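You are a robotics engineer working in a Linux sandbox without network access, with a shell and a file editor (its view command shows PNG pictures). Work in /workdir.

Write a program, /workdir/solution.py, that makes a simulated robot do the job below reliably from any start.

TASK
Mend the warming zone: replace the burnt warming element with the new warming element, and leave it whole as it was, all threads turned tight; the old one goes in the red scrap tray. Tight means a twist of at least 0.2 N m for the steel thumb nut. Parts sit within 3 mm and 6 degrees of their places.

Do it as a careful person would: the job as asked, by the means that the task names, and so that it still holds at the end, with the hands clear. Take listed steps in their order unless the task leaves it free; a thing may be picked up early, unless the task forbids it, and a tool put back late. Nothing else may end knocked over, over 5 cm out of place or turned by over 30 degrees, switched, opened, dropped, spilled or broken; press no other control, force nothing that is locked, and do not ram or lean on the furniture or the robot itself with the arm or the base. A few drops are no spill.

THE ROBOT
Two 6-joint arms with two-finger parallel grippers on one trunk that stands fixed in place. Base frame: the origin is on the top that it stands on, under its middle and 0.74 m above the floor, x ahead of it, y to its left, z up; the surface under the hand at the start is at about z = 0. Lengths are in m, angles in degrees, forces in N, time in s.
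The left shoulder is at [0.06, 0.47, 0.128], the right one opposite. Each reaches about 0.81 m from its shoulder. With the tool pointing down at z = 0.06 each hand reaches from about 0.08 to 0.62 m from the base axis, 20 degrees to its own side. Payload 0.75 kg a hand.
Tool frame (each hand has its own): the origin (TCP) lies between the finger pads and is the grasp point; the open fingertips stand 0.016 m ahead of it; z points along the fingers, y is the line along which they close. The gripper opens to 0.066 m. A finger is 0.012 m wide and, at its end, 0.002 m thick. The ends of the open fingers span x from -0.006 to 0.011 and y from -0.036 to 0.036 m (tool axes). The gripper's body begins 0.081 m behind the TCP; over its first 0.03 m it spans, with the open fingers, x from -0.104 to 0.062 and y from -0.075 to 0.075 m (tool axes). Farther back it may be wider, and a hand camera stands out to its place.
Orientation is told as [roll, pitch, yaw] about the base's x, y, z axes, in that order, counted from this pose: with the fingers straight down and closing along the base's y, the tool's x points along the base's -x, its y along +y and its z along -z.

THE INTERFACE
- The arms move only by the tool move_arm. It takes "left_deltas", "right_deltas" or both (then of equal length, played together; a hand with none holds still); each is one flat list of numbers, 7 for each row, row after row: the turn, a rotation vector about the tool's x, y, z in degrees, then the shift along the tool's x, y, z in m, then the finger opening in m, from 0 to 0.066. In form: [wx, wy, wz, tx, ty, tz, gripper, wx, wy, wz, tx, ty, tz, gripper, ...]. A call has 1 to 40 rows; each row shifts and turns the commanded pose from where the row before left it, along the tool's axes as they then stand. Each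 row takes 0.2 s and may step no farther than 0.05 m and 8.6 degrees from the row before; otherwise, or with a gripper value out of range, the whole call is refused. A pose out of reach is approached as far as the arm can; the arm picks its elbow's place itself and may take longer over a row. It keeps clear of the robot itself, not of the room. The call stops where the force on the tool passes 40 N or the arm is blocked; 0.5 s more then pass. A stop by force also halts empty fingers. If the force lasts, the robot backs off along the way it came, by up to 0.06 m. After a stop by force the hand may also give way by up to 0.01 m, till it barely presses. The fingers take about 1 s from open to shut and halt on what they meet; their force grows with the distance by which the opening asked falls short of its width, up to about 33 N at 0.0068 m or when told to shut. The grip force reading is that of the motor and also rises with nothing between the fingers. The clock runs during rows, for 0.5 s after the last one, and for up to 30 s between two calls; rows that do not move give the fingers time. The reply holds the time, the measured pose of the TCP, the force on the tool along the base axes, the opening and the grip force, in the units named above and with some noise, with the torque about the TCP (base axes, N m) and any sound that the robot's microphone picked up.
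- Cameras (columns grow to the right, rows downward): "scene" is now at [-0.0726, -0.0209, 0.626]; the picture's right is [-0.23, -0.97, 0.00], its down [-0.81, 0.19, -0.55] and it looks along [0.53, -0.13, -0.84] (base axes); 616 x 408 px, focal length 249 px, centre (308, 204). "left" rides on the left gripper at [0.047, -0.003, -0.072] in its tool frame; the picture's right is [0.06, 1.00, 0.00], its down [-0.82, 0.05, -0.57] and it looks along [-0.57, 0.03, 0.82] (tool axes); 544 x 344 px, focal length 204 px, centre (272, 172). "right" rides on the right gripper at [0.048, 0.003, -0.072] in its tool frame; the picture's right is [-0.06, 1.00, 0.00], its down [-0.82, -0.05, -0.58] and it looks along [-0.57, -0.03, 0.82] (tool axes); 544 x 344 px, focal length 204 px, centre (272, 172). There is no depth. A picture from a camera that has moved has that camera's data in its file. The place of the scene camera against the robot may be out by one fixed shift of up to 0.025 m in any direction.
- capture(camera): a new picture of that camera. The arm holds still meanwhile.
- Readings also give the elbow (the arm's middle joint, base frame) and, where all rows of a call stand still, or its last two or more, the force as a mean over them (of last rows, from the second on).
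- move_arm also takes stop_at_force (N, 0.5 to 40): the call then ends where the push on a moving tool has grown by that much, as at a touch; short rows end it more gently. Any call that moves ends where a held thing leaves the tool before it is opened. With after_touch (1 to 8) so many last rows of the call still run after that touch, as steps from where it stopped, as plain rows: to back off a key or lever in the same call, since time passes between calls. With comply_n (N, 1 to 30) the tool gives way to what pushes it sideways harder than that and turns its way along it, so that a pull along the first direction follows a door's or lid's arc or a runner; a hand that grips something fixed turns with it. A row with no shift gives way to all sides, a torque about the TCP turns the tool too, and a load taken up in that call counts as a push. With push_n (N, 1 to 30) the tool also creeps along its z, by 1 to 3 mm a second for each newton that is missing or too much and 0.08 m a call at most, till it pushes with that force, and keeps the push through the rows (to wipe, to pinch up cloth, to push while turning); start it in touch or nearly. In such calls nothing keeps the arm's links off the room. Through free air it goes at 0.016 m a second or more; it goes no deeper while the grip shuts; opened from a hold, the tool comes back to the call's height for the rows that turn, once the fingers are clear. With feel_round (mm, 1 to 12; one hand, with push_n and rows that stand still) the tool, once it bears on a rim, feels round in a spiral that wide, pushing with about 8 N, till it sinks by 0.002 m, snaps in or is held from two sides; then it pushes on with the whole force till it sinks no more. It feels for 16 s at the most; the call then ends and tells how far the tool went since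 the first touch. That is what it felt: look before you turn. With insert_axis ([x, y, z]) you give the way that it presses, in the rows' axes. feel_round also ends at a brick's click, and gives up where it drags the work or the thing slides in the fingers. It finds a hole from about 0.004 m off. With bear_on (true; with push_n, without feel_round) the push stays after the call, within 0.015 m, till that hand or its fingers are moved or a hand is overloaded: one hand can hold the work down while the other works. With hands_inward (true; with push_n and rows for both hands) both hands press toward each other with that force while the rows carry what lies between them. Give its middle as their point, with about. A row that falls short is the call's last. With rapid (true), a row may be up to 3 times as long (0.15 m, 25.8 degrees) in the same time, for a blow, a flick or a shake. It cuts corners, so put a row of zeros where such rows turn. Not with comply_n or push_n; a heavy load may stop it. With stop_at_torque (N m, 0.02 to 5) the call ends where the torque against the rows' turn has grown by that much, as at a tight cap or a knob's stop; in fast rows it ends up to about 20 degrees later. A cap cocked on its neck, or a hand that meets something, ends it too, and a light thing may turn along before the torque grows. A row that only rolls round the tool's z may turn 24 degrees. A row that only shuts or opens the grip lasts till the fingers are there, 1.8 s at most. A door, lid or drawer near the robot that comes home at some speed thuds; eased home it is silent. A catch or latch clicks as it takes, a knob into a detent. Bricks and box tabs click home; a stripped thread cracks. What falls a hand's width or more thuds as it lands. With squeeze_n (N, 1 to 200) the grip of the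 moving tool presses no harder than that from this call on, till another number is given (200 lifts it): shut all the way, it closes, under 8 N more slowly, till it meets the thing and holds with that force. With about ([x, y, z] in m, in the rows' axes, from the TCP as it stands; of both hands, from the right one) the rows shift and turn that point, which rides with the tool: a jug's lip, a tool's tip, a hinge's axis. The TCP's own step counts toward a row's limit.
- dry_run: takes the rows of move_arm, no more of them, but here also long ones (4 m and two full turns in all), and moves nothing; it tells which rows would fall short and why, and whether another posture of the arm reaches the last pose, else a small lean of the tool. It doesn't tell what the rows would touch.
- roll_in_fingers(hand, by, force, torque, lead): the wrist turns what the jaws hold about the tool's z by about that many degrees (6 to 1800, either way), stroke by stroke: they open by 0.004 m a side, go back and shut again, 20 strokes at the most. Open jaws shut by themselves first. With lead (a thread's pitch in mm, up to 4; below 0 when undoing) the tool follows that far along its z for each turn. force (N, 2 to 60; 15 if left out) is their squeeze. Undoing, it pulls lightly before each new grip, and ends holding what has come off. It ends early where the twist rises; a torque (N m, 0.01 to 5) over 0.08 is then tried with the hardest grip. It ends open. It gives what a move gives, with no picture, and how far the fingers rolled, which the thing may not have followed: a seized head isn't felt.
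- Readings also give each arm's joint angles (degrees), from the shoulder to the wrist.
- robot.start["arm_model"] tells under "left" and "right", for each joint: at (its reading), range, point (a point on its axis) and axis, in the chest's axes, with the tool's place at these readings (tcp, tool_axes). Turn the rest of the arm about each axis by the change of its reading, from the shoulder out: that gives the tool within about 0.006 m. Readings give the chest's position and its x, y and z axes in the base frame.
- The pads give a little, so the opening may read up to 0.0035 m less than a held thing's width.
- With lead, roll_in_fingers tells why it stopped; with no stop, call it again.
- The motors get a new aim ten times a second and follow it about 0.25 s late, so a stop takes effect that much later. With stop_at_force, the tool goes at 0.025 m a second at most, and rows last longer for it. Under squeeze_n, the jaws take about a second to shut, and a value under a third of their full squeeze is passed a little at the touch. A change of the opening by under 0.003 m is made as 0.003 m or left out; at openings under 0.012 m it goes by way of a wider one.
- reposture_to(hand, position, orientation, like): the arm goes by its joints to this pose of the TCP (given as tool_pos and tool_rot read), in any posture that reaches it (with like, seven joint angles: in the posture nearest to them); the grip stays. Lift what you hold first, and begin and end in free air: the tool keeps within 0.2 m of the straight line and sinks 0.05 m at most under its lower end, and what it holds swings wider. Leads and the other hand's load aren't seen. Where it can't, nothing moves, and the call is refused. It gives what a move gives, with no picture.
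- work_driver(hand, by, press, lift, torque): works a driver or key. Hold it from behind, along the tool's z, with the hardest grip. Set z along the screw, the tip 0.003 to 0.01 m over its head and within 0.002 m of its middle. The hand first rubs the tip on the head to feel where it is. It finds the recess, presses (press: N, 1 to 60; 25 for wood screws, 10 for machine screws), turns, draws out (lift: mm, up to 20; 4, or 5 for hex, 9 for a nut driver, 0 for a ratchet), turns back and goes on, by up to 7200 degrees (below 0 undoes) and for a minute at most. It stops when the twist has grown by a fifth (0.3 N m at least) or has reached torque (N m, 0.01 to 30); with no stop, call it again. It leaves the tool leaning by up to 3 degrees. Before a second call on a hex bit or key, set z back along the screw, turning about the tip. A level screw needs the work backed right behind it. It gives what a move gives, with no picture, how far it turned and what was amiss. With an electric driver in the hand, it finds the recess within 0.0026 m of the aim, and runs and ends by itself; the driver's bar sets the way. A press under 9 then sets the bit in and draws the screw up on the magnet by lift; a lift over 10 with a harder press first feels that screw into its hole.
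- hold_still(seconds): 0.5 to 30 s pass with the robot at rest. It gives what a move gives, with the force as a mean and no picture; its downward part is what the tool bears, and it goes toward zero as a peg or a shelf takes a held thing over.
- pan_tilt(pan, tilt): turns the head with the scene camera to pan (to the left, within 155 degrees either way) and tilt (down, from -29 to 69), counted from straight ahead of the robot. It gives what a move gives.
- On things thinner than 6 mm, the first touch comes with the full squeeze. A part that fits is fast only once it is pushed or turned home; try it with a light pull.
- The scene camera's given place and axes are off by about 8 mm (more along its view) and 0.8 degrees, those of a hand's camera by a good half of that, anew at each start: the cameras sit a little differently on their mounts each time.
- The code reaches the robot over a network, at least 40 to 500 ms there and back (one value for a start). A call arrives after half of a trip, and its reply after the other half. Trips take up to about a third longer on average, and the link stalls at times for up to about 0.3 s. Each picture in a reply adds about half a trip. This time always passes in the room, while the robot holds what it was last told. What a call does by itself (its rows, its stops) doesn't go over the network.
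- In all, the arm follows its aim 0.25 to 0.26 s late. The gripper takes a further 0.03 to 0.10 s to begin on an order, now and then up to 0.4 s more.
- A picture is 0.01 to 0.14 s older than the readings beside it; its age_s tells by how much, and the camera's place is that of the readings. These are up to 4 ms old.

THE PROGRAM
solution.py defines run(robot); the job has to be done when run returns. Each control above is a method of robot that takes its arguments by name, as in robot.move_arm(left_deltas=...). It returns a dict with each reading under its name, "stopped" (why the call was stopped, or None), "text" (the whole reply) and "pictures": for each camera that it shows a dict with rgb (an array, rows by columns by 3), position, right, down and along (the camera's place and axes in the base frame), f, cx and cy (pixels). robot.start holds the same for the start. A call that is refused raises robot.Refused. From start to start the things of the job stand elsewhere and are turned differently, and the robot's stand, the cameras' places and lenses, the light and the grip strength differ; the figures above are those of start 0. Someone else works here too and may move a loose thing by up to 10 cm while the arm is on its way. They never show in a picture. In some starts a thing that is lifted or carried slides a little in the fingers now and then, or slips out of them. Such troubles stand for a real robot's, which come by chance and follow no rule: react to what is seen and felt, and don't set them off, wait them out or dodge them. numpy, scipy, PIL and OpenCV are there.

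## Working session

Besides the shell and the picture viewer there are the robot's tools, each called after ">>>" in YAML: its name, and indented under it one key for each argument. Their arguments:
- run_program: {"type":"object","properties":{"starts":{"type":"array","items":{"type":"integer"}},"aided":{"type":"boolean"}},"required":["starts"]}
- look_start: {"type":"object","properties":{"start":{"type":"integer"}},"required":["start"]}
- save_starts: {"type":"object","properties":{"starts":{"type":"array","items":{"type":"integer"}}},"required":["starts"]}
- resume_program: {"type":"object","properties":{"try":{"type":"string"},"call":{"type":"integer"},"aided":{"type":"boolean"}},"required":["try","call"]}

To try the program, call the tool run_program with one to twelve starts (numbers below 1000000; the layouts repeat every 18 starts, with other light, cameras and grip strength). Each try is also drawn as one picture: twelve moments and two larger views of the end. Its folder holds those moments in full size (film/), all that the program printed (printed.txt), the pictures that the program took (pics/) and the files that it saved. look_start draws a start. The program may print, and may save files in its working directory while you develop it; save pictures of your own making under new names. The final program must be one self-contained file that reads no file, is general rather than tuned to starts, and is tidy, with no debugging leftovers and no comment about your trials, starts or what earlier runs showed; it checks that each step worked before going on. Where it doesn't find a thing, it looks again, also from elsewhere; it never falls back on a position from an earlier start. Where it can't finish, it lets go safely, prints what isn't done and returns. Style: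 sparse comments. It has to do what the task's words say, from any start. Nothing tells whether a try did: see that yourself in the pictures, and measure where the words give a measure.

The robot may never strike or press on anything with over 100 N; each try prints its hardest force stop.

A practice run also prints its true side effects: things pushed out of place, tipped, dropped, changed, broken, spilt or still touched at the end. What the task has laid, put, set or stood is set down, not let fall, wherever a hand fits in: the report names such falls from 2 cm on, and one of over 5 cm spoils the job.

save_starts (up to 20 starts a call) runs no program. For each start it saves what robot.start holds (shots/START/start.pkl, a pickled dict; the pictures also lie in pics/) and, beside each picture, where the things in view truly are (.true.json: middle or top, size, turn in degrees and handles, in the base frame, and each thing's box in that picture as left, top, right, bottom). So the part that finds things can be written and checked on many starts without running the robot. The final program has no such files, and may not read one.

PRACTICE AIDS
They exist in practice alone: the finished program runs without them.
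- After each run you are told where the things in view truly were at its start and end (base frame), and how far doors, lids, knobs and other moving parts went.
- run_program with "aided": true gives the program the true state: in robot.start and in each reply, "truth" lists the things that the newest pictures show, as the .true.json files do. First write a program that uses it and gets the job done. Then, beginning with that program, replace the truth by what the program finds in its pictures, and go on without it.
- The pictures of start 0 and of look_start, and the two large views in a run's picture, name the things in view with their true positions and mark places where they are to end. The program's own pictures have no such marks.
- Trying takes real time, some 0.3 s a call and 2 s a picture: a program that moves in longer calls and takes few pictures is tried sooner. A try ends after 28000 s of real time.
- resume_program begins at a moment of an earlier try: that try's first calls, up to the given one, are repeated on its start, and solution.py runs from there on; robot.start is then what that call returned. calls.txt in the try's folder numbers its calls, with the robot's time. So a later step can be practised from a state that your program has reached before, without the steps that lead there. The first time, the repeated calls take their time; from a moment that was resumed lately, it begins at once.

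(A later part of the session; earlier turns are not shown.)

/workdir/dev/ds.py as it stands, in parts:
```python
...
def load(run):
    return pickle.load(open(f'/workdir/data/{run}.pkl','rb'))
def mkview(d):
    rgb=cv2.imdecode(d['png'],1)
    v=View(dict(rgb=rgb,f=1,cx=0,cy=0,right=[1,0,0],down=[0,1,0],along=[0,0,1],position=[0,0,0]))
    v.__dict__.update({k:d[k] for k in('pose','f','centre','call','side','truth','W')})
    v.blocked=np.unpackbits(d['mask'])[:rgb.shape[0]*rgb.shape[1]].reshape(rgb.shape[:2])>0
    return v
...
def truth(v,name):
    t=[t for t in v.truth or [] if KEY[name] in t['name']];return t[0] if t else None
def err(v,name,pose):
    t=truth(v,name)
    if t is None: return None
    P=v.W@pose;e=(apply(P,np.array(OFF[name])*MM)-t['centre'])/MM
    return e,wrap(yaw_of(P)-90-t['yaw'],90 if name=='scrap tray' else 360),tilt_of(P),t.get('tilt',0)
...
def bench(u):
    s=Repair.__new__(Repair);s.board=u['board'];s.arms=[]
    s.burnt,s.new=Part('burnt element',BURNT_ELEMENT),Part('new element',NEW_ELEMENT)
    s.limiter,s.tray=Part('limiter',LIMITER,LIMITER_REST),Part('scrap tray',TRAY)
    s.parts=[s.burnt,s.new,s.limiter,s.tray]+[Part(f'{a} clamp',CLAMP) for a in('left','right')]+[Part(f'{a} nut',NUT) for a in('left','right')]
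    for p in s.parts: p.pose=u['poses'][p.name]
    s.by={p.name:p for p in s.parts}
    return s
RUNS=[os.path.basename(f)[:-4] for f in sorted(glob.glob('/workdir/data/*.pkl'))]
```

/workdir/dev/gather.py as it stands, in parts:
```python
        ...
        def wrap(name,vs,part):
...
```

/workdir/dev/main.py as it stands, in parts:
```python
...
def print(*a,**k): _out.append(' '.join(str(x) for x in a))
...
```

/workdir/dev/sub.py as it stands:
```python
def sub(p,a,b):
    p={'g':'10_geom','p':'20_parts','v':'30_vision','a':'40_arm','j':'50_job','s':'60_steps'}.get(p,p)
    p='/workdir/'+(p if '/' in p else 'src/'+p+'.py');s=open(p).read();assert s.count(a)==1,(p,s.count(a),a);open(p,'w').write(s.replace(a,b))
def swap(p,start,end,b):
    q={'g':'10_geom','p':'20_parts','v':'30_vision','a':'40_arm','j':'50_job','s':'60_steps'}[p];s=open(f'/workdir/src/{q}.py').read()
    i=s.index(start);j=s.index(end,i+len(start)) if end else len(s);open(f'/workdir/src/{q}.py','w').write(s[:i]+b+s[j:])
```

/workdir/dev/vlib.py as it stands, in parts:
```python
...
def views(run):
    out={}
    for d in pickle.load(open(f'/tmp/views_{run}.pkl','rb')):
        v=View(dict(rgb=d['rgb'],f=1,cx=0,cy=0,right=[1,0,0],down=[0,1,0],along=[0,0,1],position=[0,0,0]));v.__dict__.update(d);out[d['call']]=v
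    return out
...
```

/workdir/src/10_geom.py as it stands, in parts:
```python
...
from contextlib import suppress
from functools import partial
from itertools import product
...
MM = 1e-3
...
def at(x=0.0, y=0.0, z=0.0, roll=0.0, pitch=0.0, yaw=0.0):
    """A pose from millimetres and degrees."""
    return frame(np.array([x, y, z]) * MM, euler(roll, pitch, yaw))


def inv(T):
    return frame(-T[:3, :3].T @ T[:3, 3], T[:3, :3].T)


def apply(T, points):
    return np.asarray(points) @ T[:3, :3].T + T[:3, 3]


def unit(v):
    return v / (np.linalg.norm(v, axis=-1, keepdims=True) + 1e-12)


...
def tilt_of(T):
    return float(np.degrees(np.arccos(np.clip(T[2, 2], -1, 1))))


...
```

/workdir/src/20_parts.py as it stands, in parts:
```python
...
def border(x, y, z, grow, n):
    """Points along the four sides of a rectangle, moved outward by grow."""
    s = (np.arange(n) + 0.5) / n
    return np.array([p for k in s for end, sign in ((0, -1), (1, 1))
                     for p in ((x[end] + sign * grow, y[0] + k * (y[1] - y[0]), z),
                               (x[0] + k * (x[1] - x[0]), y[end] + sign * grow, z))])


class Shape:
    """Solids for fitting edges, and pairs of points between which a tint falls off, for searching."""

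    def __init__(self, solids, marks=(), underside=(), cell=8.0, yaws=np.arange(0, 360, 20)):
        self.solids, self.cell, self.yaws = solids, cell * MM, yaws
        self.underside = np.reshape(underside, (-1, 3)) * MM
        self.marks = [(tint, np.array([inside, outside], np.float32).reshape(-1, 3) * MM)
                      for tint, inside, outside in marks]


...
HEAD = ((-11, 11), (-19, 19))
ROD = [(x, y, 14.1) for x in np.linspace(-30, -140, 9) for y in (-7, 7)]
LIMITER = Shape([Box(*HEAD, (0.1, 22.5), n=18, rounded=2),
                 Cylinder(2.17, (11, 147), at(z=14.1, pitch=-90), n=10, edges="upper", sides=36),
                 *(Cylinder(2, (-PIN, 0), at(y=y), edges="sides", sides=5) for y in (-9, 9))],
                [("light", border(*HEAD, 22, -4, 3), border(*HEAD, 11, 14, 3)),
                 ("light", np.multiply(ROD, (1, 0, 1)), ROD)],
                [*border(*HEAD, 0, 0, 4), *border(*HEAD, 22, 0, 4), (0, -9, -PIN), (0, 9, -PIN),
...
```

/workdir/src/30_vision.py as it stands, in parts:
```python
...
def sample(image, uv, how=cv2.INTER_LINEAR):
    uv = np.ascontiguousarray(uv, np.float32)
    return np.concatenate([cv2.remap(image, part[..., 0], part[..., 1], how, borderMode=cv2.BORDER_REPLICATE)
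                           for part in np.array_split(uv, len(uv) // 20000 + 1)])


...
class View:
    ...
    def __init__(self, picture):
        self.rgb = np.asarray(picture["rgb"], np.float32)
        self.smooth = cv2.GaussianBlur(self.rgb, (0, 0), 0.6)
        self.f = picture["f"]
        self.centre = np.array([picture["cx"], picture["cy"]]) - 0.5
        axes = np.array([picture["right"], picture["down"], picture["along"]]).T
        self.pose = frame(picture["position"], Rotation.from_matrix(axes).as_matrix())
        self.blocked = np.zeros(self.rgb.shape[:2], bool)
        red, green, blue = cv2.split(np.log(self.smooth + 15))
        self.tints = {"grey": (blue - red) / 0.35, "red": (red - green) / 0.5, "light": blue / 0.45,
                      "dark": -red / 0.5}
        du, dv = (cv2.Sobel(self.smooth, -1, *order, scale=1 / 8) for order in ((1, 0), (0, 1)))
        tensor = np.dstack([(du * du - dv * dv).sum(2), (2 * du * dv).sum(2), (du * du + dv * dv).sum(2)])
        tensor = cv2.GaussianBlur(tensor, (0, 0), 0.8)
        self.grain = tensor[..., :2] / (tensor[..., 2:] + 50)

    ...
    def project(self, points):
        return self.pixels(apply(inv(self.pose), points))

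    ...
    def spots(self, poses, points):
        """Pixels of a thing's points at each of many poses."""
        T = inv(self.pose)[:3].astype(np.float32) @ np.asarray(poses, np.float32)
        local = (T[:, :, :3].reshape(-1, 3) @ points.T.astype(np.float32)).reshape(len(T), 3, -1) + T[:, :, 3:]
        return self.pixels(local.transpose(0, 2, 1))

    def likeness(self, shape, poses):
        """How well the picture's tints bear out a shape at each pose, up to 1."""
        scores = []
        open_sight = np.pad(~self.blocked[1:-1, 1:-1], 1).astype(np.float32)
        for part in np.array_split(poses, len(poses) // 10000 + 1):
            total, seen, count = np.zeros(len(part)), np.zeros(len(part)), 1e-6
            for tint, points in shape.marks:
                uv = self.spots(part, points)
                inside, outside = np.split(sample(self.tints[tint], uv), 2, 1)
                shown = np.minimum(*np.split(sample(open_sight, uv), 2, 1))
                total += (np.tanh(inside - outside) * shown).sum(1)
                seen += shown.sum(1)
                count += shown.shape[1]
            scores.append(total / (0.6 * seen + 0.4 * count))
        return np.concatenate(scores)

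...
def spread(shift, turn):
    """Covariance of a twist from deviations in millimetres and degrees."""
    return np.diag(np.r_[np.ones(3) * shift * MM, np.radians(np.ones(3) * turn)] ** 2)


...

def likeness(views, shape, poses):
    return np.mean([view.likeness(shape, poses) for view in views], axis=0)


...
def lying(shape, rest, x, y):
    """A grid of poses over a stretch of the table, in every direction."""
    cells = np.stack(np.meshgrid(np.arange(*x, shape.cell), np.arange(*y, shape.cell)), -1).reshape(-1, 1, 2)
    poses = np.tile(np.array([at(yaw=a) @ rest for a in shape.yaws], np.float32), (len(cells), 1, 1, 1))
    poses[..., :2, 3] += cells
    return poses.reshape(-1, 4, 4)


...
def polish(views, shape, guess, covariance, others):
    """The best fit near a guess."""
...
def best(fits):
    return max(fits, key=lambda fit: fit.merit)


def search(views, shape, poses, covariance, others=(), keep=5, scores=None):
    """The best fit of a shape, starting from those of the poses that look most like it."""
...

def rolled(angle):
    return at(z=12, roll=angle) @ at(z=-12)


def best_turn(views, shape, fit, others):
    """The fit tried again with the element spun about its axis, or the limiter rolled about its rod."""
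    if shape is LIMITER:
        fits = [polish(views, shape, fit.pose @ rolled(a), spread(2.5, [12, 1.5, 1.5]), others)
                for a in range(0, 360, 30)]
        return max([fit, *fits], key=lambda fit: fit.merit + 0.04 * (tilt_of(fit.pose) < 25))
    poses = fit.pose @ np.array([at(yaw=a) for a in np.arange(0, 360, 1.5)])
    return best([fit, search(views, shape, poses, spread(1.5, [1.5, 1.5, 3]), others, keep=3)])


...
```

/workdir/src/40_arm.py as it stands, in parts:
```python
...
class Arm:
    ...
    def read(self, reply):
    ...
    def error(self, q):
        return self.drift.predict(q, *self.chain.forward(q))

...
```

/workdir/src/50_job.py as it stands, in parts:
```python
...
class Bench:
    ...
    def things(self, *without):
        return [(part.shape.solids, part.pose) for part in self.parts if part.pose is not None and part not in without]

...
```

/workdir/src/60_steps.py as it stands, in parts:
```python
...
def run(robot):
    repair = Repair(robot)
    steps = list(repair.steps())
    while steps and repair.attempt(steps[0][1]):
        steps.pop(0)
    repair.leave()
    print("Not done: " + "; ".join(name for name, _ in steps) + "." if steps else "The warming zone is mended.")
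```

View /tmp/a.png

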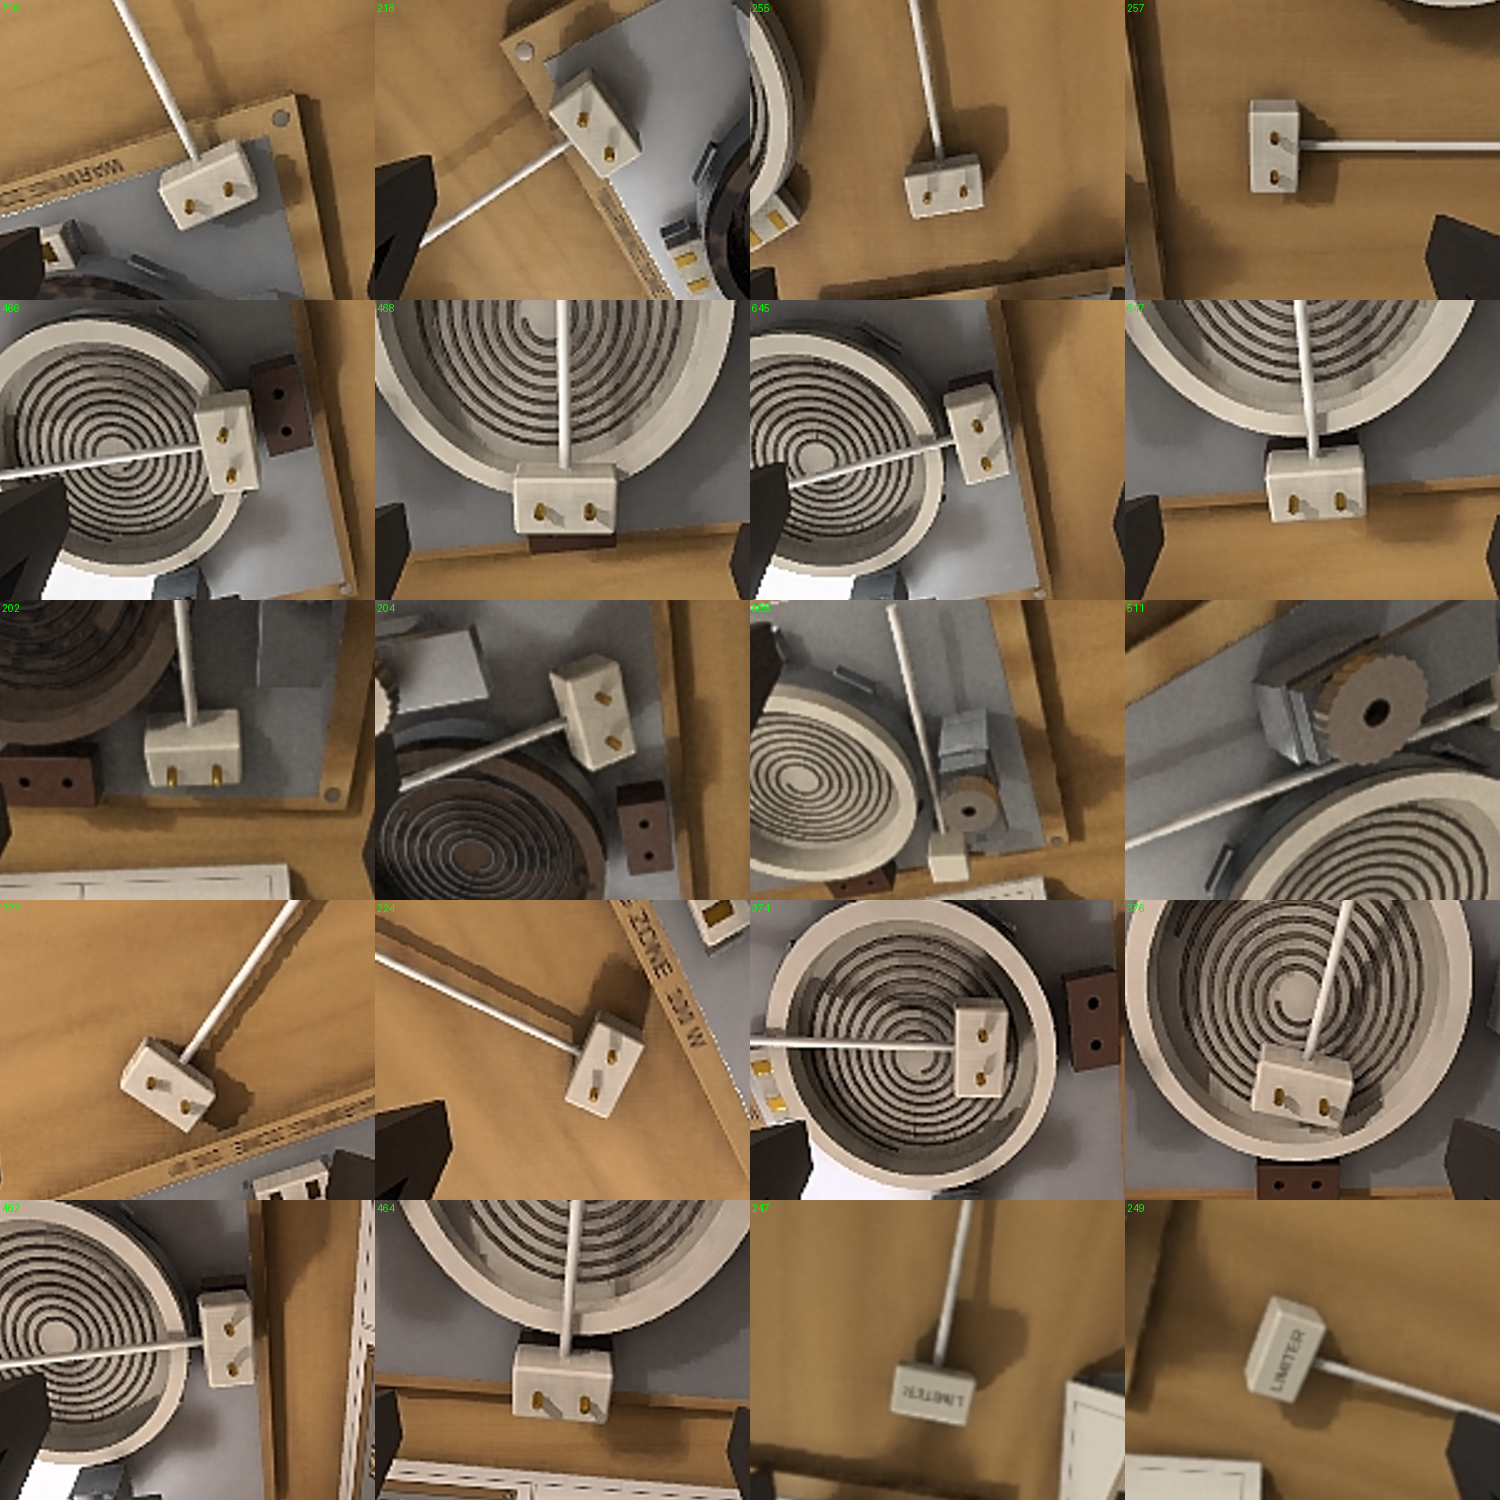

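```bash
cd /workdir; mkdir -p snap/018; cp src/* snap/018/; cat > /tmp/e.py <<'E'
exec(open('/workdir/dev/sub.py').read())
sub('p','''    """Solids for fitting edges, and pairs of points between which a tint falls off, for searching."""''',
 '''    """Solids for fitting edges, and marks for searching: points with more of a tint than the points beside them."""''')
sub('p','''        self.marks = [(tint, np.array([inside, outside], np.float32).reshape(-1, 3) * MM)
                      for tint, inside, outside in marks]''',
'''        self.marks = [(tint, np.array(points, np.float32) * MM) for tint, *points in marks]''')
sub('p','''ROD = [(x, y, 14.1) for x in np.linspace(-30, -140, 9) for y in (-7, 7)]
''','''ROD_Z = 14.1
''')
sub('p','at(z=14.1, pitch=-90)','at(z=ROD_Z, pitch=-90)')
sub('p','''                [("light", border(*HEAD, 22, -4, 3), border(*HEAD, 11, 14, 3)),
                 ("light", np.multiply(ROD, (1, 0, 1)), ROD)],''',
'''                [("pale", border((-7, 7), (-5, 5), 18, 0, 2), border(*HEAD, 11, 14, 2)),
                 ("pale", *([(x, y, ROD_Z) for x in np.linspace(-28, -142, 14)] for y in (0, -7, 7)))],''')
sub('v','''        self.tints = {"grey": (blue - red) / 0.35, "red": (red - green) / 0.5, "light": blue / 0.45,
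                      "dark": -red / 0.5}''',
'''        self.tints = {"grey": (blue - red) / 0.35, "red": (red - green) / 0.5, "dark": -red / 0.5,
                      "light": np.maximum(blue, 4.2) / 0.4, "pale": np.maximum(green + np.minimum(red, blue), 8.6) / 0.6}''')
sub('v','''                uv = self.spots(part, points)
                inside, outside = np.split(sample(self.tints[tint], uv), 2, 1)
                shown = np.minimum(*np.split(sample(open_sight, uv), 2, 1))
                total += (np.tanh(inside - outside) * shown).sum(1)''',
'''                uv = self.spots(part, points.reshape(-1, 3))
                inside, *beside = np.split(sample(self.tints[tint], uv), len(points), 1)
                shown = reduce(np.minimum, np.split(sample(open_sight, uv), len(points), 1))
                total += (np.tanh(inside - reduce(np.maximum, beside)) * shown).sum(1)''')
sub('g','from functools import partial','from functools import partial, reduce')
sub('v','''def likeness(views, shape, poses):
''','''def rolled(angle, axis=12.0):
    return at(z=axis, roll=angle) @ at(z=-axis)


def likeness(views, shape, poses):
    if shape is LIMITER:
        poses = np.asarray(poses) @ rolled(-np.degrees(np.arctan2(*poses[0][2, 1:3])), ROD_Z).astype(np.float32)
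''')
sub('v','''def rolled(angle):
    return at(z=12, roll=angle) @ at(z=-12)
''','''def pins_agree(view, pose):
    """From -1 to 1: whether brass shows on the limiter's underside and not on its top."""
    score = 0.0
    for z, outward in ((0.0, -1), (22.5, 1)):
        facing = max(0.0, outward * unit(apply(inv(pose), view.eye))[2])
        pins = [[(x, y + side, z + outward * 2) for x in (-2, 0, 2) for y in (-2, 0, 2)] for side in (0, -9, 9)]
        ceramic, *pins = sample(view.tints["grey"], view.project(apply(pose, np.array(pins) * MM)))
        brass = np.clip(np.median(ceramic) - np.min(pins, axis=1), 0, 1).mean()
        score += facing ** 2 * outward * (1 - 2 * brass)
    return score
''')
sub('v','fit.merit + 0.04 * (tilt_of(fit.pose) < 25))','fit.merit + 0.15 * np.mean([pins_agree(v, fit.pose) for v in views]))')
E
python3 /tmp/e.py
cat > dev/tseek.py <<'E'
# every stage of seek on every use; prints merit and error. usage: tseek.py part [nviews] [scene]
exec(open('/workdir/dev/ds.py').read())
from multiprocessing import Pool
name,nv,scene=sys.argv[1],int(sys.argv[2]),len(sys.argv)>3
def show(v,n,f):
    e=err(v,n,f.pose)
    if e is None: return '%.2f(%.2f+%.2f) ?'%(f.merit,f.share,f.likeness)
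    d=np.linalg.norm(e[0]);return '%.2f(%.2f+%.2f w%.2f) %s%3.0fmm y%4.0f t%3.0f'%(f.merit,f.share,f.likeness,f.weakest,'*' if d>(15 if scene else 6) else ' ',d,wrap(e[1],180 if n=='limiter' else 360),e[2])
def job(run):
    V,U=load(run);out=[];prev=None
    for u in U:
        if u['fn']!='seek' or name not in u['part']: continue
        if len(u['calls'])==1: before=u
        if len(u['calls'])!=nv or (V[u['calls'][0]]['side']=='scene')!=scene: continue
        s=bench(before);part=s.by[u['part']];views=[mkview(V[c]) for c in u['calls']];v=views[-1]
        x,y=u['args']
        if not scene: x,y=(np.mean(a)+np.array([-.13,.13]) for a in (x,y))
        shape,others=part.shape,s.things(s.tray,s.burnt,s.new,part);T=[time.time()];F=[]
        flat=spread([6,6,1],[.3,.3,6]) if part is s.tray else spread([6,6,3],[1,1,6])
        if part.pose is not None: F.append(polish(views,shape,part.pose,flat/4 if part is s.tray else spread(3,2),others))
        T.append(time.time())
        F.append(search(views,shape,lying(shape,part.rest,x,y),flat,others));T.append(time.time())
        if not scene:
            rests=[at(z=z,pitch=p) for z in range(-4,50,10) for p in(-7,0,7)] if part is s.limiter else [at(z=z) for z in(0,15,30)]
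            G=[]
            for r in rests:
                P=lying(shape,r,x,y);sc=likeness(views,shape,P);G.append(P[np.argsort(-sc)[:200]])
            F.append(search(views,shape,np.concatenate(G),spread([6,6,10],[8,8,6]) if part is not s.limiter else spread([5,3,5],[10,4,3]),others));T.append(time.time())
            if nv>1: F.append(best_turn(views,shape,best(F),others));T.append(time.time())
        t=truth(v,part.name)
        out.append('%s %s T%s | '%(run[9:],u['calls'],t and t['tilt'])+' | '.join(show(v,part.name,f) for f in F)+' '+str(np.diff(T).round(1))+(' pins %s'%np.round([pins_agree(w,F[-1].pose) for w in views],2) if part is s.limiter else ''))
    return out
with Pool(2) as p:
    for o in p.imap(job,RUNS): print('\n'.join(o),flush=True)
E
export OMP_NUM_THREADS=1 OPENBLAS_NUM_THREADS=1; time python3 dev/tseek.py limiter 2
```

```text
12 [228, 230] T0 | 1.80(0.92+0.85 w0.92)    1mm y   0 t  1 | 1.07(0.57+0.46 w0.41) * 35mm y   1 t  9 | 1.80(0.92+0.85 w0.92)    1mm y   0 t  1 | 1.80(0.92+0.85 w0.92)    1mm y   0 t  1 [ 0.1  1.1 11.7  0.9] pins [0.79 0.85]
12 [261, 263] T4 | 0.91(0.45+0.46 w0.39) * 40mm y   4 t  4 | 0.97(0.50+0.45 w0.36) * 39mm y  -2 t  7 | 1.77(0.91+0.83 w0.90)    0mm y   0 t  4 | 1.77(0.91+0.83 w0.90)    0mm y   0 t  4 [0.1 1.  9.9 0.8] pins [0.82 0.82]
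12 [298, 300] T8 | 1.78(0.90+0.86 w0.90)    1mm y   0 t  8 | 1.81(0.93+0.86 w0.90)    1mm y   0 t  8 | 1.81(0.93+0.86 w0.90)    1mm y  -0 t  8 | 1.81(0.93+0.86 w0.90)    1mm y  -0 t  8 [ 0.1  1.  10.6  0.9] pins [0.86 0.83]
13 [179, 181] T0 | 1.76(0.90+0.82 w0.83)    1mm y  -0 t  1 | 1.18(0.63+0.50 w0.58) * 37mm y   0 t  9 | 1.76(0.90+0.82 w0.83)    1mm y  -0 t  1 | 1.76(0.90+0.82 w0.83)    1mm y  -0 t  1 [ 0.1  1.  11.6  0.8] pins [0.75 0.73]
13 [216, 218] T180 | 1.54(0.80+0.69 w0.55) * 10mm y   0 t  1 | 1.49(0.77+0.70 w0.57) * 15mm y   1 t  5 | 1.54(0.80+0.69 w0.55) * 10mm y   0 t  1 | 1.58(0.83+0.69 w0.61)    1mm y   1 t180 [ 0.1  1.  10.9  0.8] pins [0.87 0.86]
13 [255, 257] T180 | 1.74(0.86+0.91 w0.71) * 13mm y   0 t  3 | 1.70(0.83+0.90 w0.69) * 15mm y  -0 t  3 | 1.75(0.86+0.91 w0.72) * 14mm y   0 t  3 | 1.79(0.89+0.90 w0.79)    3mm y   0 t180 [0.1 0.9 9.6 0.8] pins [0.91 0.88]
13 [435, 437] T180 | 1.76(0.86+0.91 w0.71) * 14mm y   0 t  3 | 1.71(0.83+0.91 w0.66) * 15mm y  -0 t  4 | 1.76(0.87+0.91 w0.71) * 13mm y   0 t  3 | 1.80(0.89+0.91 w0.78)    3mm y  -0 t180 [0.1 0.9 9.6 0.9] pins [0.91 0.87]
13 [466, 468] T177 | 0.72(0.40+0.26 w0.37) * 25mm y   2 t 18 | 1.15(0.66+0.37 w0.51) * 78mm y  19 t  8 | 1.54(0.81+0.69 w0.63) * 12mm y   1 t  5 | 1.56(0.81+0.72 w0.60)    2mm y   1 t176 [0.1 0.9 9.9 0.8] pins [0.85 0.87]
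13 [497, 499] T177 | 0.59(0.36+0.15 w0.29) * 34mm y  -1 t  7 | 1.11(0.60+0.44 w0.52) * 75mm y   5 t  8 | 1.47(0.77+0.64 w0.57) * 12mm y  -0 t  5 | 1.53(0.79+0.69 w0.62)    1mm y  -0 t177 [ 0.1  0.9 10.2  0.8] pins [0.85 0.86]
13 [536, 538] T180 | 1.03(0.49+0.57 w0.42) * 71mm y  11 t 52 | 1.45(0.65+0.90 w0.59) * 15mm y  -2 t  7 | 1.53(0.70+0.91 w0.65) * 13mm y   0 t  3 | 1.56(0.79+0.77 w0.68)    5mm y  -0 t179 [0.1 0.8 9.8 0.8] pins [0.94 0.87]
13 [577, 579] T180 | 1.16(0.58+0.59 w0.49) * 12mm y   2 t  8 | 1.59(0.74+0.92 w0.57) * 15mm y  -0 t  4 | 1.62(0.76+0.93 w0.60) * 15mm y   0 t  4 | 1.57(0.73+0.92 w0.66) * 15mm y  -1 t 34 [ 0.1  0.9 10.5  0.9] pins [0.32 0.94]
13 [645, 647] T174 | 1.56(0.85+0.62 w0.62) * 13mm y  -0 t  3 | 1.24(0.71+0.40 w0.72) * 92mm y  26 t  8 | 1.56(0.85+0.62 w0.61) * 12mm y  -0 t  3 | 1.54(0.86+0.56 w0.64)    1mm y   0 t174 [ 0.1  1.  10.4  0.9] pins [0.86 0.74]
14 [180, 182] T0 | 1.77(0.90+0.84 w0.84)    2mm y  -0 t  1 | 1.12(0.62+0.42 w0.47) * 32mm y   0 t  8 | 1.77(0.90+0.84 w0.84)    2mm y  -0 t  1 | 1.77(0.90+0.84 w0.84)    2mm y  -0 t  1 [0.1 0.9 9.9 0.9] pins [0.86 0.86]
14 [217, 219] T37 | 0.89(0.49+0.33 w0.40) * 34mm y  -7 t 25 | 1.02(0.51+0.51 w0.50) * 40mm y  -8 t  7 | 1.38(0.63+0.82 w0.63)    5mm y  -7 t 12 | 1.65(0.84+0.80 w0.65)    0mm y  -8 t 37 [ 0.1  0.9 10.2  0.8] pins [0.28 0.6 ]
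14 [258, 260] T8 | 1.60(0.76+0.89 w0.62)    2mm y   1 t  8 | 1.62(0.77+0.89 w0.62)    2mm y   1 t  8 | 1.61(0.76+0.89 w0.62)    2mm y   1 t  8 | 1.62(0.77+0.89 w0.62)    2mm y   1 t  8 [ 0.1  0.9 10.7  0.9] pins [0.88 0.93]
14 [437, 439] T8 | 1.58(0.76+0.85 w0.60)    2mm y  -1 t  8 | 1.59(0.76+0.88 w0.59)    2mm y  -1 t  8 | 1.61(0.77+0.89 w0.59)    2mm y  -1 t  7 | 1.61(0.77+0.89 w0.59)    2mm y  -1 t  7 [ 0.1  1.  10.7  0.8] pins [0.84 0.91]
14 [467, 469] T8 | 0.67(0.30+0.41 w0.29) * 34mm y   1 t 31 | 1.61(0.78+0.87 w0.58)    1mm y  -0 t  8 | 1.63(0.78+0.89 w0.59)    2mm y  -0 t  6 | 1.63(0.78+0.89 w0.59)    2mm y  -0 t  6 [ 0.1  0.9 10.   1. ] pins [0.88 0.91]
14 [494, 496] T8 | 0.54(0.31+0.17 w0.21) * 47mm y   1 t  4 | 1.62(0.78+0.89 w0.57)    2mm y  -0 t  9 | 1.62(0.78+0.89 w0.57)    2mm y  -0 t  9 | 1.62(0.78+0.89 w0.58)    2mm y  -0 t  9 [ 0.1  1.  10.7  0.9] pins [0.85 0.93]
14 [549, 551] T0 | 1.59(0.85+0.67 w0.64)    1mm y  -0 t  1 | 1.03(0.63+0.25 w0.57) * 35mm y   1 t  9 | 1.60(0.85+0.67 w0.64)    1mm y  -0 t  1 | 1.60(0.85+0.67 w0.64)    1mm y  -0 t  1 [ 0.1  0.9 10.2  0.9] pins [0.83 0.85]
15 [167, 169] T0 | 1.79(0.92+0.83 w0.88)    1mm y  -0 t  1 | 0.95(0.54+0.33 w0.53) * 29mm y   4 t  7 | 1.79(0.92+0.83 w0.88)    1mm y  -0 t  2 | 1.79(0.92+0.83 w0.88)    1mm y  -0 t  2 [0.1 0.9 9.9 0.8] pins [0.81 0.78]
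15 [202, 204] T156 | 1.32(0.65+0.70 w0.43) * 29mm y   3 t  9 | 1.19(0.62+0.53 w0.45) * 45mm y   3 t  7 | 1.63(0.84+0.74 w0.67) * 13mm y   0 t 21 | 1.67(0.88+0.73 w0.75)    0mm y   0 t155 [ 0.1  1.  10.6  0.9] pins [0.48 0.78]
15 [246, 248] T180 | 1.64(0.78+0.91 w0.57) * 14mm y   1 t  4 | 1.64(0.78+0.91 w0.57) * 14mm y   1 t  4 | 1.67(0.80+0.92 w0.58) * 12mm y   1 t  2 | 1.67(0.81+0.89 w0.59)    3mm y   1 t179 [ 0.1  1.  10.4  0.9] pins [0.91 0.91]
15 [412, 414] T180 | 1.66(0.79+0.92 w0.58) * 12mm y   1 t  3 | 1.61(0.76+0.91 w0.56) * 14mm y   1 t  5 | 1.66(0.79+0.92 w0.58) * 12mm y   1 t  2 | 1.64(0.80+0.88 w0.57)    2mm y   1 t179 [ 0.1  0.9 10.6  0.9] pins [0.91 0.91]
15 [425, 427] T180 | 1.14(0.56+0.58 w0.39) * 23mm y   2 t 11 | 1.51(0.69+0.91 w0.51) * 15mm y   1 t  5 | 1.53(0.70+0.91 w0.54) * 15mm y   0 t  4 | 1.56(0.74+0.87 w0.60)    2mm y   0 t179 [ 0.1  1.  11.1  1. ] pins [0.91 0.89]
15 [455, 457] T180 | 0.67(0.36+0.28 w0.22) * 31mm y  -1 t  6 | 1.59(0.74+0.92 w0.55) * 14mm y   1 t  4 | 1.62(0.76+0.92 w0.58) * 12mm y   1 t  2 | 1.61(0.77+0.89 w0.58)    3mm y   1 t179 [ 0.1  1.1 10.9  0.8] pins [0.91 0.9 ]
15 [509, 511] T90 | 0.71(0.47+0.08 w0.41) * 47mm y -83 t  7 | 0.89(0.44+0.46 w0.34) * 33mm y  87 t  8 | 0.96(0.43+0.58 w0.31) * 28mm y -87 t 10 | 0.99(0.47+0.57 w0.34) * 29mm y -88 t 71 [ 0.1  1.1 12.6  1.1] pins [-0.06  0.14]
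15 [521, 523] T90 | 0.64(0.41+0.12 w0.38) * 56mm y -80 t  9 | 0.75(0.40+0.31 w0.20) *185mm y  11 t  8 | 0.99(0.50+0.50 w0.44) *  8mm y  87 t  9 | 1.42(0.78+0.54 w0.69)    1mm y  89 t 92 [ 0.1  1.  11.   0.9] pins [ 0.01 -0.02]
16 [170, 172] T0 | 1.82(0.91+0.90 w0.90)    1mm y   0 t  1 | 1.06(0.56+0.45 w0.43) * 36mm y  -0 t  9 | 1.82(0.92+0.90 w0.90)    1mm y   0 t  2 | 1.82(0.92+0.90 w0.90)    1mm y   0 t  2 [ 0.1  0.9 10.4  0.9] pins [0.82 0.81]
16 [206, 208] T4 | 0.75(0.33+0.48 w0.34) * 39mm y   3 t  2 | 1.03(0.50+0.54 w0.48) * 34mm y  -1 t  7 | 1.72(0.86+0.87 w0.85)    0mm y   0 t  5 | 1.72(0.86+0.87 w0.85)    1mm y  -0 t  5 [ 0.1  0.9 10.2  0.9] pins [0.82 0.86]
16 [247, 249] T8 | 1.83(0.94+0.85 w0.90)    1mm y  -0 t  8 | 1.83(0.94+0.85 w0.90)    1mm y  -0 t  8 | 1.82(0.94+0.84 w0.90)    1mm y  -0 t  8 | 1.83(0.94+0.85 w0.90)    1mm y  -0 t  8 [ 0.1  1.  10.7  0.9] pins [0.88 0.77]
16 [456, 458] T8 | 1.80(0.92+0.85 w0.89)    1mm y  -0 t  8 | 1.80(0.92+0.85 w0.89)    1mm y  -0 t  8 | 1.80(0.92+0.85 w0.89)    1mm y  -0 t  8 | 1.80(0.92+0.85 w0.89)    1mm y  -0 t  8 [ 0.1  1.  11.5  0.9] pins [0.93 0.78]
16 [483, 485] T0 | 0.90(0.44+0.46 w0.41) * 26mm y   2 t  4 | 1.17(0.67+0.39 w0.57) * 88mm y  54 t  8 | 1.60(0.83+0.74 w0.60)    1mm y  -0 t  2 | 1.60(0.83+0.74 w0.60)    1mm y  -0 t  2 [ 0.1  1.  11.6  0.9] pins [0.81 0.84]
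16 [522, 524] T0 | 1.62(0.83+0.76 w0.64)    1mm y   0 t  1 | 1.13(0.67+0.32 w0.49) * 87mm y  57 t  8 | 1.63(0.84+0.76 w0.64)    1mm y   0 t  2 | 1.63(0.84+0.76 w0.64)    1mm y   0 t  2 [ 0.1  0.9 11.   1.1] pins [0.81 0.86]
17 [185, 187] T0 | 1.76(0.90+0.82 w0.77)    2mm y  -0 t  1 | 1.14(0.63+0.41 w0.57) * 37mm y  -0 t 10 | 1.76(0.90+0.82 w0.77)    2mm y  -0 t  1 | 1.76(0.91+0.82 w0.77)    2mm y  -0 t  1 [ 0.1  1.2 11.5  0.9] pins [0.65 0.74]
17 [222, 224] T180 | 1.62(0.78+0.88 w0.65) * 11mm y   1 t  1 | 1.53(0.71+0.89 w0.55) * 14mm y   1 t  5 | 1.65(0.81+0.86 w0.70) * 12mm y   1 t  3 | 1.64(0.80+0.86 w0.72)    1mm y   1 t179 [0.1 0.9 9.9 0.9] pins [0.91 0.89]
17 [344, 346] T180 | 1.62(0.80+0.83 w0.70) * 14mm y   0 t  3 | 1.60(0.78+0.86 w0.67) * 14mm y  -0 t  4 | 1.65(0.80+0.89 w0.69) * 13mm y   0 t  3 | 1.68(0.87+0.77 w0.75)    3mm y   0 t179 [ 0.1  0.9 10.9  1.1] pins [0.93 0.88]
17 [374, 376] T175 | 0.65(0.45+0.05 w0.36) * 33mm y  -9 t  0 | 1.16(0.63+0.46 w0.54) * 53mm y   1 t  7 | 1.58(0.81+0.73 w0.60) * 11mm y   0 t  3 | 1.54(0.82+0.64 w0.62)    1mm y  -0 t176 [ 0.1  0.9 11.   1. ] pins [0.92 0.81]
17 [398, 400] T177 | 0.55(0.38+0.03 w0.35) * 38mm y   6 t 15 | 0.81(0.41+0.39 w0.36) *238mm y -80 t  7 | 1.50(0.75+0.75 w0.63) * 10mm y   0 t  4 | 1.44(0.77+0.61 w0.64)    1mm y  -0 t177 [ 0.1  1.  10.8  1.1] pins [0.85 0.88]
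17 [462, 464] T174 | 1.53(0.84+0.59 w0.67) * 12mm y   1 t  4 | 0.85(0.40+0.48 w0.27) *146mm y -89 t  7 | 1.03(0.46+0.64 w0.34) *154mm y  88 t 12 | 1.47(0.81+0.57 w0.55)    2mm y   1 t174 [ 0.1  1.2 11.6  1. ] pins [0.88 0.77]
real	4m40.530s
user	8m14.475s
sys	0m4.806s
```

```bash
cd /workdir; export OMP_NUM_THREADS=1 OPENBLAS_NUM_THREADS=1; time python3 dev/tseek.py element 2 | cut -c1-215
```

```text
12 [305, 307] T0 | 1.45(0.76+0.63 w0.69)    1mm y   0 t  1 | 1.45(0.76+0.63 w0.67)    1mm y   0 t  1 | 1.45(0.77+0.63 w0.69)    1mm y   0 t  1 | 1.45(0.77+0.63 w0.69)    1mm y   0 t  1 [0.1 0.7 1.2 0.4]
12 [338, 340] T0 | 0.58(0.29+0.30 w0.25) * 50mm y   6 t  1 | 1.18(0.58+0.63 w0.48)    4mm y  -1 t  3 | 1.47(0.77+0.65 w0.76)    1mm y   0 t  1 | 1.47(0.77+0.65 w0.76)    1mm y   0 t  1 [0.1 0.8 0.9 0.4]
12 [379, 381] T0 | 1.57(0.83+0.69 w0.76)    2mm y   0 t  1 | 1.57(0.83+0.69 w0.76)    2mm y   0 t  1 | 1.57(0.83+0.69 w0.77)    2mm y   0 t  1 | 1.57(0.83+0.69 w0.77)    2mm y   0 t  1 [0.1 0.7 1.  0.3]
12 [383, 385] T0 | 1.40(0.83+0.40 w0.81) *651mm y  38 t  1 | 1.40(0.83+0.40 w0.80) *651mm y  38 t  1 | 1.41(0.83+0.40 w0.82) *651mm y  38 t  1 | 1.41(0.83+0.40 w0.82) *651mm y  38 t  1 [0.1 0.7 1.  0.3]
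13 [262, 264] T0 | 1.49(0.79+0.65 w0.71)    1mm y   0 t  0 | 1.15(0.55+0.63 w0.48)    4mm y  -1 t  3 | 1.49(0.79+0.65 w0.72)    1mm y   0 t  0 | 1.49(0.79+0.65 w0.72)    1mm y   0 t  0 [0.1 0.8 1.1 0.3]
13 [297, 299] T14 | 0.73(0.29+0.54 w0.30) * 23mm y   3 t  5 | 0.83(0.44+0.36 w0.27) * 15mm y -87 t  2 | 1.28(0.69+0.51 w0.14) * 15mm y 139 t 15 | 1.65(0.90+0.65 w0.82)    0mm y  -1 t 14 [0.1 0.7 0.9 0.4]
13 [345, 347] T0 | 1.59(0.84+0.68 w0.84)    1mm y   0 t  1 | 1.59(0.84+0.68 w0.84)    1mm y   0 t  1 | 1.59(0.84+0.68 w0.84)    1mm y   0 t  1 | 1.59(0.84+0.68 w0.84)    1mm y   0 t  1 [0.1 0.7 1.  0.3]
13 [350, 352] T0 | 1.82(0.91+0.92 w0.80)    1mm y  -0 t  1 | 1.82(0.91+0.92 w0.80)    1mm y  -0 t  1 | 1.82(0.91+0.92 w0.80)    1mm y  -0 t  1 | 1.82(0.91+0.92 w0.80)    1mm y  -0 t  1 [0.1 0.7 1.  0.3]
13 [431, 433] T0 | 1.66(0.91+0.64 w0.84)    1mm y  -0 t  0 | 1.66(0.91+0.64 w0.83)    1mm y  -0 t  0 | 1.66(0.91+0.64 w0.84)    1mm y  -0 t  0 | 1.66(0.91+0.64 w0.84)    1mm y  -0 t  0 [0.1 0.7 1.  0.4]
14 [265, 267] T0 | 1.38(0.72+0.63 w0.61)    1mm y  -0 t  1 | 1.38(0.72+0.63 w0.61)    1mm y  -0 t  1 | 1.39(0.72+0.63 w0.62)    1mm y  -0 t  1 | 1.39(0.72+0.63 w0.62)    1mm y  -0 t  1 [0.1 0.7 1.1 0.3]
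14 [298, 300] T0 | 0.66(0.34+0.31 w0.30) * 43mm y   0 t  3 | 1.40(0.72+0.64 w0.69)    1mm y   1 t  1 | 1.40(0.73+0.64 w0.71)    1mm y   1 t  1 | 1.40(0.73+0.64 w0.71)    1mm y   1 t  1 [0.1 0.7 1.  0.4]
14 [347, 349] T0 | 1.59(0.85+0.68 w0.77)    2mm y  -0 t  1 | 1.59(0.84+0.68 w0.76)    2mm y  -0 t  1 | 1.59(0.85+0.68 w0.78)    2mm y  -0 t  1 | 1.59(0.85+0.68 w0.78)    2mm y  -0 t  1 [0.1 0.7 0.9 0.3]
14 [352, 354] T0 | 1.86(0.93+0.93 w0.89)    1mm y   0 t  1 | 1.86(0.93+0.93 w0.89)    1mm y   0 t  1 | 1.86(0.93+0.93 w0.89)    1mm y   0 t  1 | 1.86(0.93+0.93 w0.89)    1mm y   0 t  1 [0.1 0.7 1.  0.3]
14 [377, 379] T15 | 0.54(0.32+0.15 w0.30) * 27mm y  -2 t  8 | 0.91(0.47+0.42 w0.30) * 17mm y  93 t  1 | 1.76(0.95+0.72 w0.79)    1mm y   2 t 15 | 1.76(0.95+0.72 w0.79)    1mm y   2 t 15 [0.1 0.7 1.  0.3]
14 [433, 435] T0 | 1.70(0.93+0.67 w0.84)    1mm y  -0 t  0 | 1.70(0.93+0.67 w0.84)    1mm y  -0 t  0 | 1.70(0.93+0.67 w0.84)    1mm y  -0 t  0 | 1.70(0.93+0.67 w0.84)    1mm y  -0 t  0 [0.1 0.7 1.  0.3]
15 [253, 255] T0 | 1.41(0.74+0.63 w0.68)    0mm y   0 t  1 | 1.41(0.74+0.63 w0.66)    0mm y   0 t  0 | 1.41(0.74+0.63 w0.69)    0mm y   0 t  1 | 1.41(0.74+0.63 w0.69)    0mm y   0 t  1 [0.1 0.7 1.  0.4]
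15 [283, 285] T0 | 1.06(0.45+0.71 w0.42) *  8mm y   2 t  6 | 0.88(0.37+0.61 w0.36) * 26mm y   1 t  3 | 1.45(0.70+0.78 w0.60)    0mm y  -0 t  1 | 1.45(0.70+0.78 w0.60)    0mm y  -0 t  1 [0.1 0.7 0.9 0.3]
15 [326, 328] T0 | 1.57(0.81+0.71 w0.74)    1mm y  -0 t  1 | 1.57(0.81+0.71 w0.73)    1mm y  -0 t  1 | 1.57(0.81+0.71 w0.74)    1mm y  -0 t  1 | 1.57(0.81+0.71 w0.74)    1mm y  -0 t  1 [0.1 0.7 1.  0.3]
15 [331, 333] T0 | 1.83(0.90+0.95 w0.81)    1mm y   0 t  0 | 1.83(0.90+0.95 w0.81)    1mm y   0 t  0 | 1.83(0.90+0.95 w0.81)    1mm y   0 t  0 | 1.83(0.90+0.95 w0.81)    1mm y   0 t  0 [0.1 0.7 1.  0.3]
15 [359, 361] T0 | 0.66(0.34+0.32 w0.27) * 26mm y   1 t  7 | 1.45(0.75+0.68 w0.24)    3mm y -15 t  0 | 1.45(0.75+0.68 w0.23)    3mm y -15 t  0 | 1.82(0.90+0.94 w0.80)    1mm y  -0 t  0 [0.1 0.8 1.  0.4]
15 [408, 410] T0 | 1.66(0.91+0.64 w0.84)    1mm y   0 t  0 | 1.65(0.91+0.64 w0.84)    1mm y   0 t  0 | 1.66(0.91+0.64 w0.84)    1mm y   0 t  0 | 1.66(0.91+0.64 w0.84)    1mm y   0 t  0 [0.1 0.8 1.1 0.4]
16 [254, 256] T0 | 1.53(0.81+0.66 w0.79)    1mm y   1 t  0 | 1.53(0.81+0.66 w0.79)    1mm y   0 t  0 | 1.53(0.81+0.66 w0.79)    1mm y   1 t  0 | 1.53(0.81+0.66 w0.79)    1mm y   1 t  0 [0.1 0.7 1.  0.3]
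16 [286, 288] T6 | 1.00(0.41+0.69 w0.32) * 23mm y  -0 t  6 | 1.01(0.46+0.61 w0.44) * 17mm y   3 t  2 | 1.51(0.77+0.71 w0.69)    1mm y  -0 t  7 | 1.51(0.77+0.71 w0.69)    1mm y  -0 t  7 [0.1 0.7 1.  0.3]
16 [335, 337] T0 | 1.66(0.88+0.71 w0.82)    1mm y   0 t  0 | 1.66(0.88+0.71 w0.82)    1mm y   0 t  0 | 1.66(0.88+0.71 w0.82)    1mm y   0 t  0 | 1.66(0.88+0.71 w0.82)    1mm y   0 t  0 [0.1 0.7 0.9 0.3]
16 [340, 342] T0 | 1.74(0.88+0.83 w0.83)    1mm y   0 t  0 | 1.74(0.88+0.83 w0.84)    1mm y   0 t  0 | 1.74(0.88+0.83 w0.83)    1mm y   0 t  0 | 1.74(0.88+0.83 w0.84)    1mm y   0 t  0 [0.1 0.6 0.9 0.3]
16 [366, 368] T0 | 0.39(0.21+0.17 w0.21) * 32mm y  -5 t  3 | 1.71(0.86+0.84 w0.71)    1mm y  -0 t  0 | 1.71(0.86+0.84 w0.72)    1mm y  -0 t  0 | 1.71(0.86+0.84 w0.71)    1mm y  -0 t  0 [0.1 0.7 0.9 0.3]
16 [386, 388] T0 | 1.72(0.87+0.84 w0.77)    1mm y  -0 t  0 | 1.72(0.87+0.84 w0.77)    1mm y  -0 t  0 | 1.72(0.87+0.84 w0.77)    1mm y  -0 t  0 | 1.72(0.87+0.84 w0.78)    1mm y  -0 t  0 [0.1 0.7 0.9 0.3]
16 [452, 454] T0 | 1.61(0.87+0.66 w0.80)    1mm y   1 t  0 | 1.61(0.86+0.66 w0.79)    1mm y   1 t  0 | 1.61(0.87+0.66 w0.80)    1mm y   1 t  0 | 1.61(0.87+0.66 w0.80)    1mm y   1 t  0 [0.1 0.8 1.2 0.4]
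17 [229, 231] T0 | 1.57(0.84+0.66 w0.76)    1mm y   1 t  0 | 1.56(0.84+0.66 w0.75)    1mm y   1 t  0 | 1.57(0.84+0.66 w0.76)    1mm y   1 t  0 | 1.57(0.84+0.66 w0.76)    1mm y   1 t  0 [0.1 0.8 1.  0.3]
17 [259, 261] T0 | 0.70(0.34+0.37 w0.28) * 57mm y   0 t  4 | 1.63(0.87+0.68 w0.80)    3mm y  -0 t  1 | 1.63(0.87+0.68 w0.80)    3mm y  -0 t  1 | 1.63(0.87+0.68 w0.80)    3mm y  -0 t  1 [0.1 0.7 1.  0.3]
17 [264, 266] T0 | 1.84(0.94+0.86 w0.85)    1mm y  -0 t  0 | 1.84(0.94+0.86 w0.85)    1mm y  -0 t  0 | 1.84(0.94+0.86 w0.85)    1mm y  -0 t  0 | 1.84(0.94+0.86 w0.85)    1mm y  -0 t  0 [0.1 0.7 1.  0.3]
17 [291, 293] T6 | 1.74(0.90+0.79 w0.80)    1mm y   0 t  6 | 0.85(0.51+0.23 w0.35) * 24mm y 109 t  2 | 1.75(0.91+0.80 w0.81)    1mm y   0 t  6 | 1.75(0.91+0.80 w0.81)    1mm y   0 t  6 [0.1 0.7 1.  0.4]
17 [340, 342] T0 | 1.67(0.91+0.66 w0.80)    1mm y   0 t  0 | 1.67(0.91+0.66 w0.80)    1mm y   0 t  0 | 1.67(0.91+0.66 w0.80)    1mm y   0 t  0 | 1.67(0.91+0.66 w0.80)    1mm y   0 t  0 [0.1 0.8 1.1 0.4]
real	0m37.643s
user	1m12.128s
sys	0m0.572s
```

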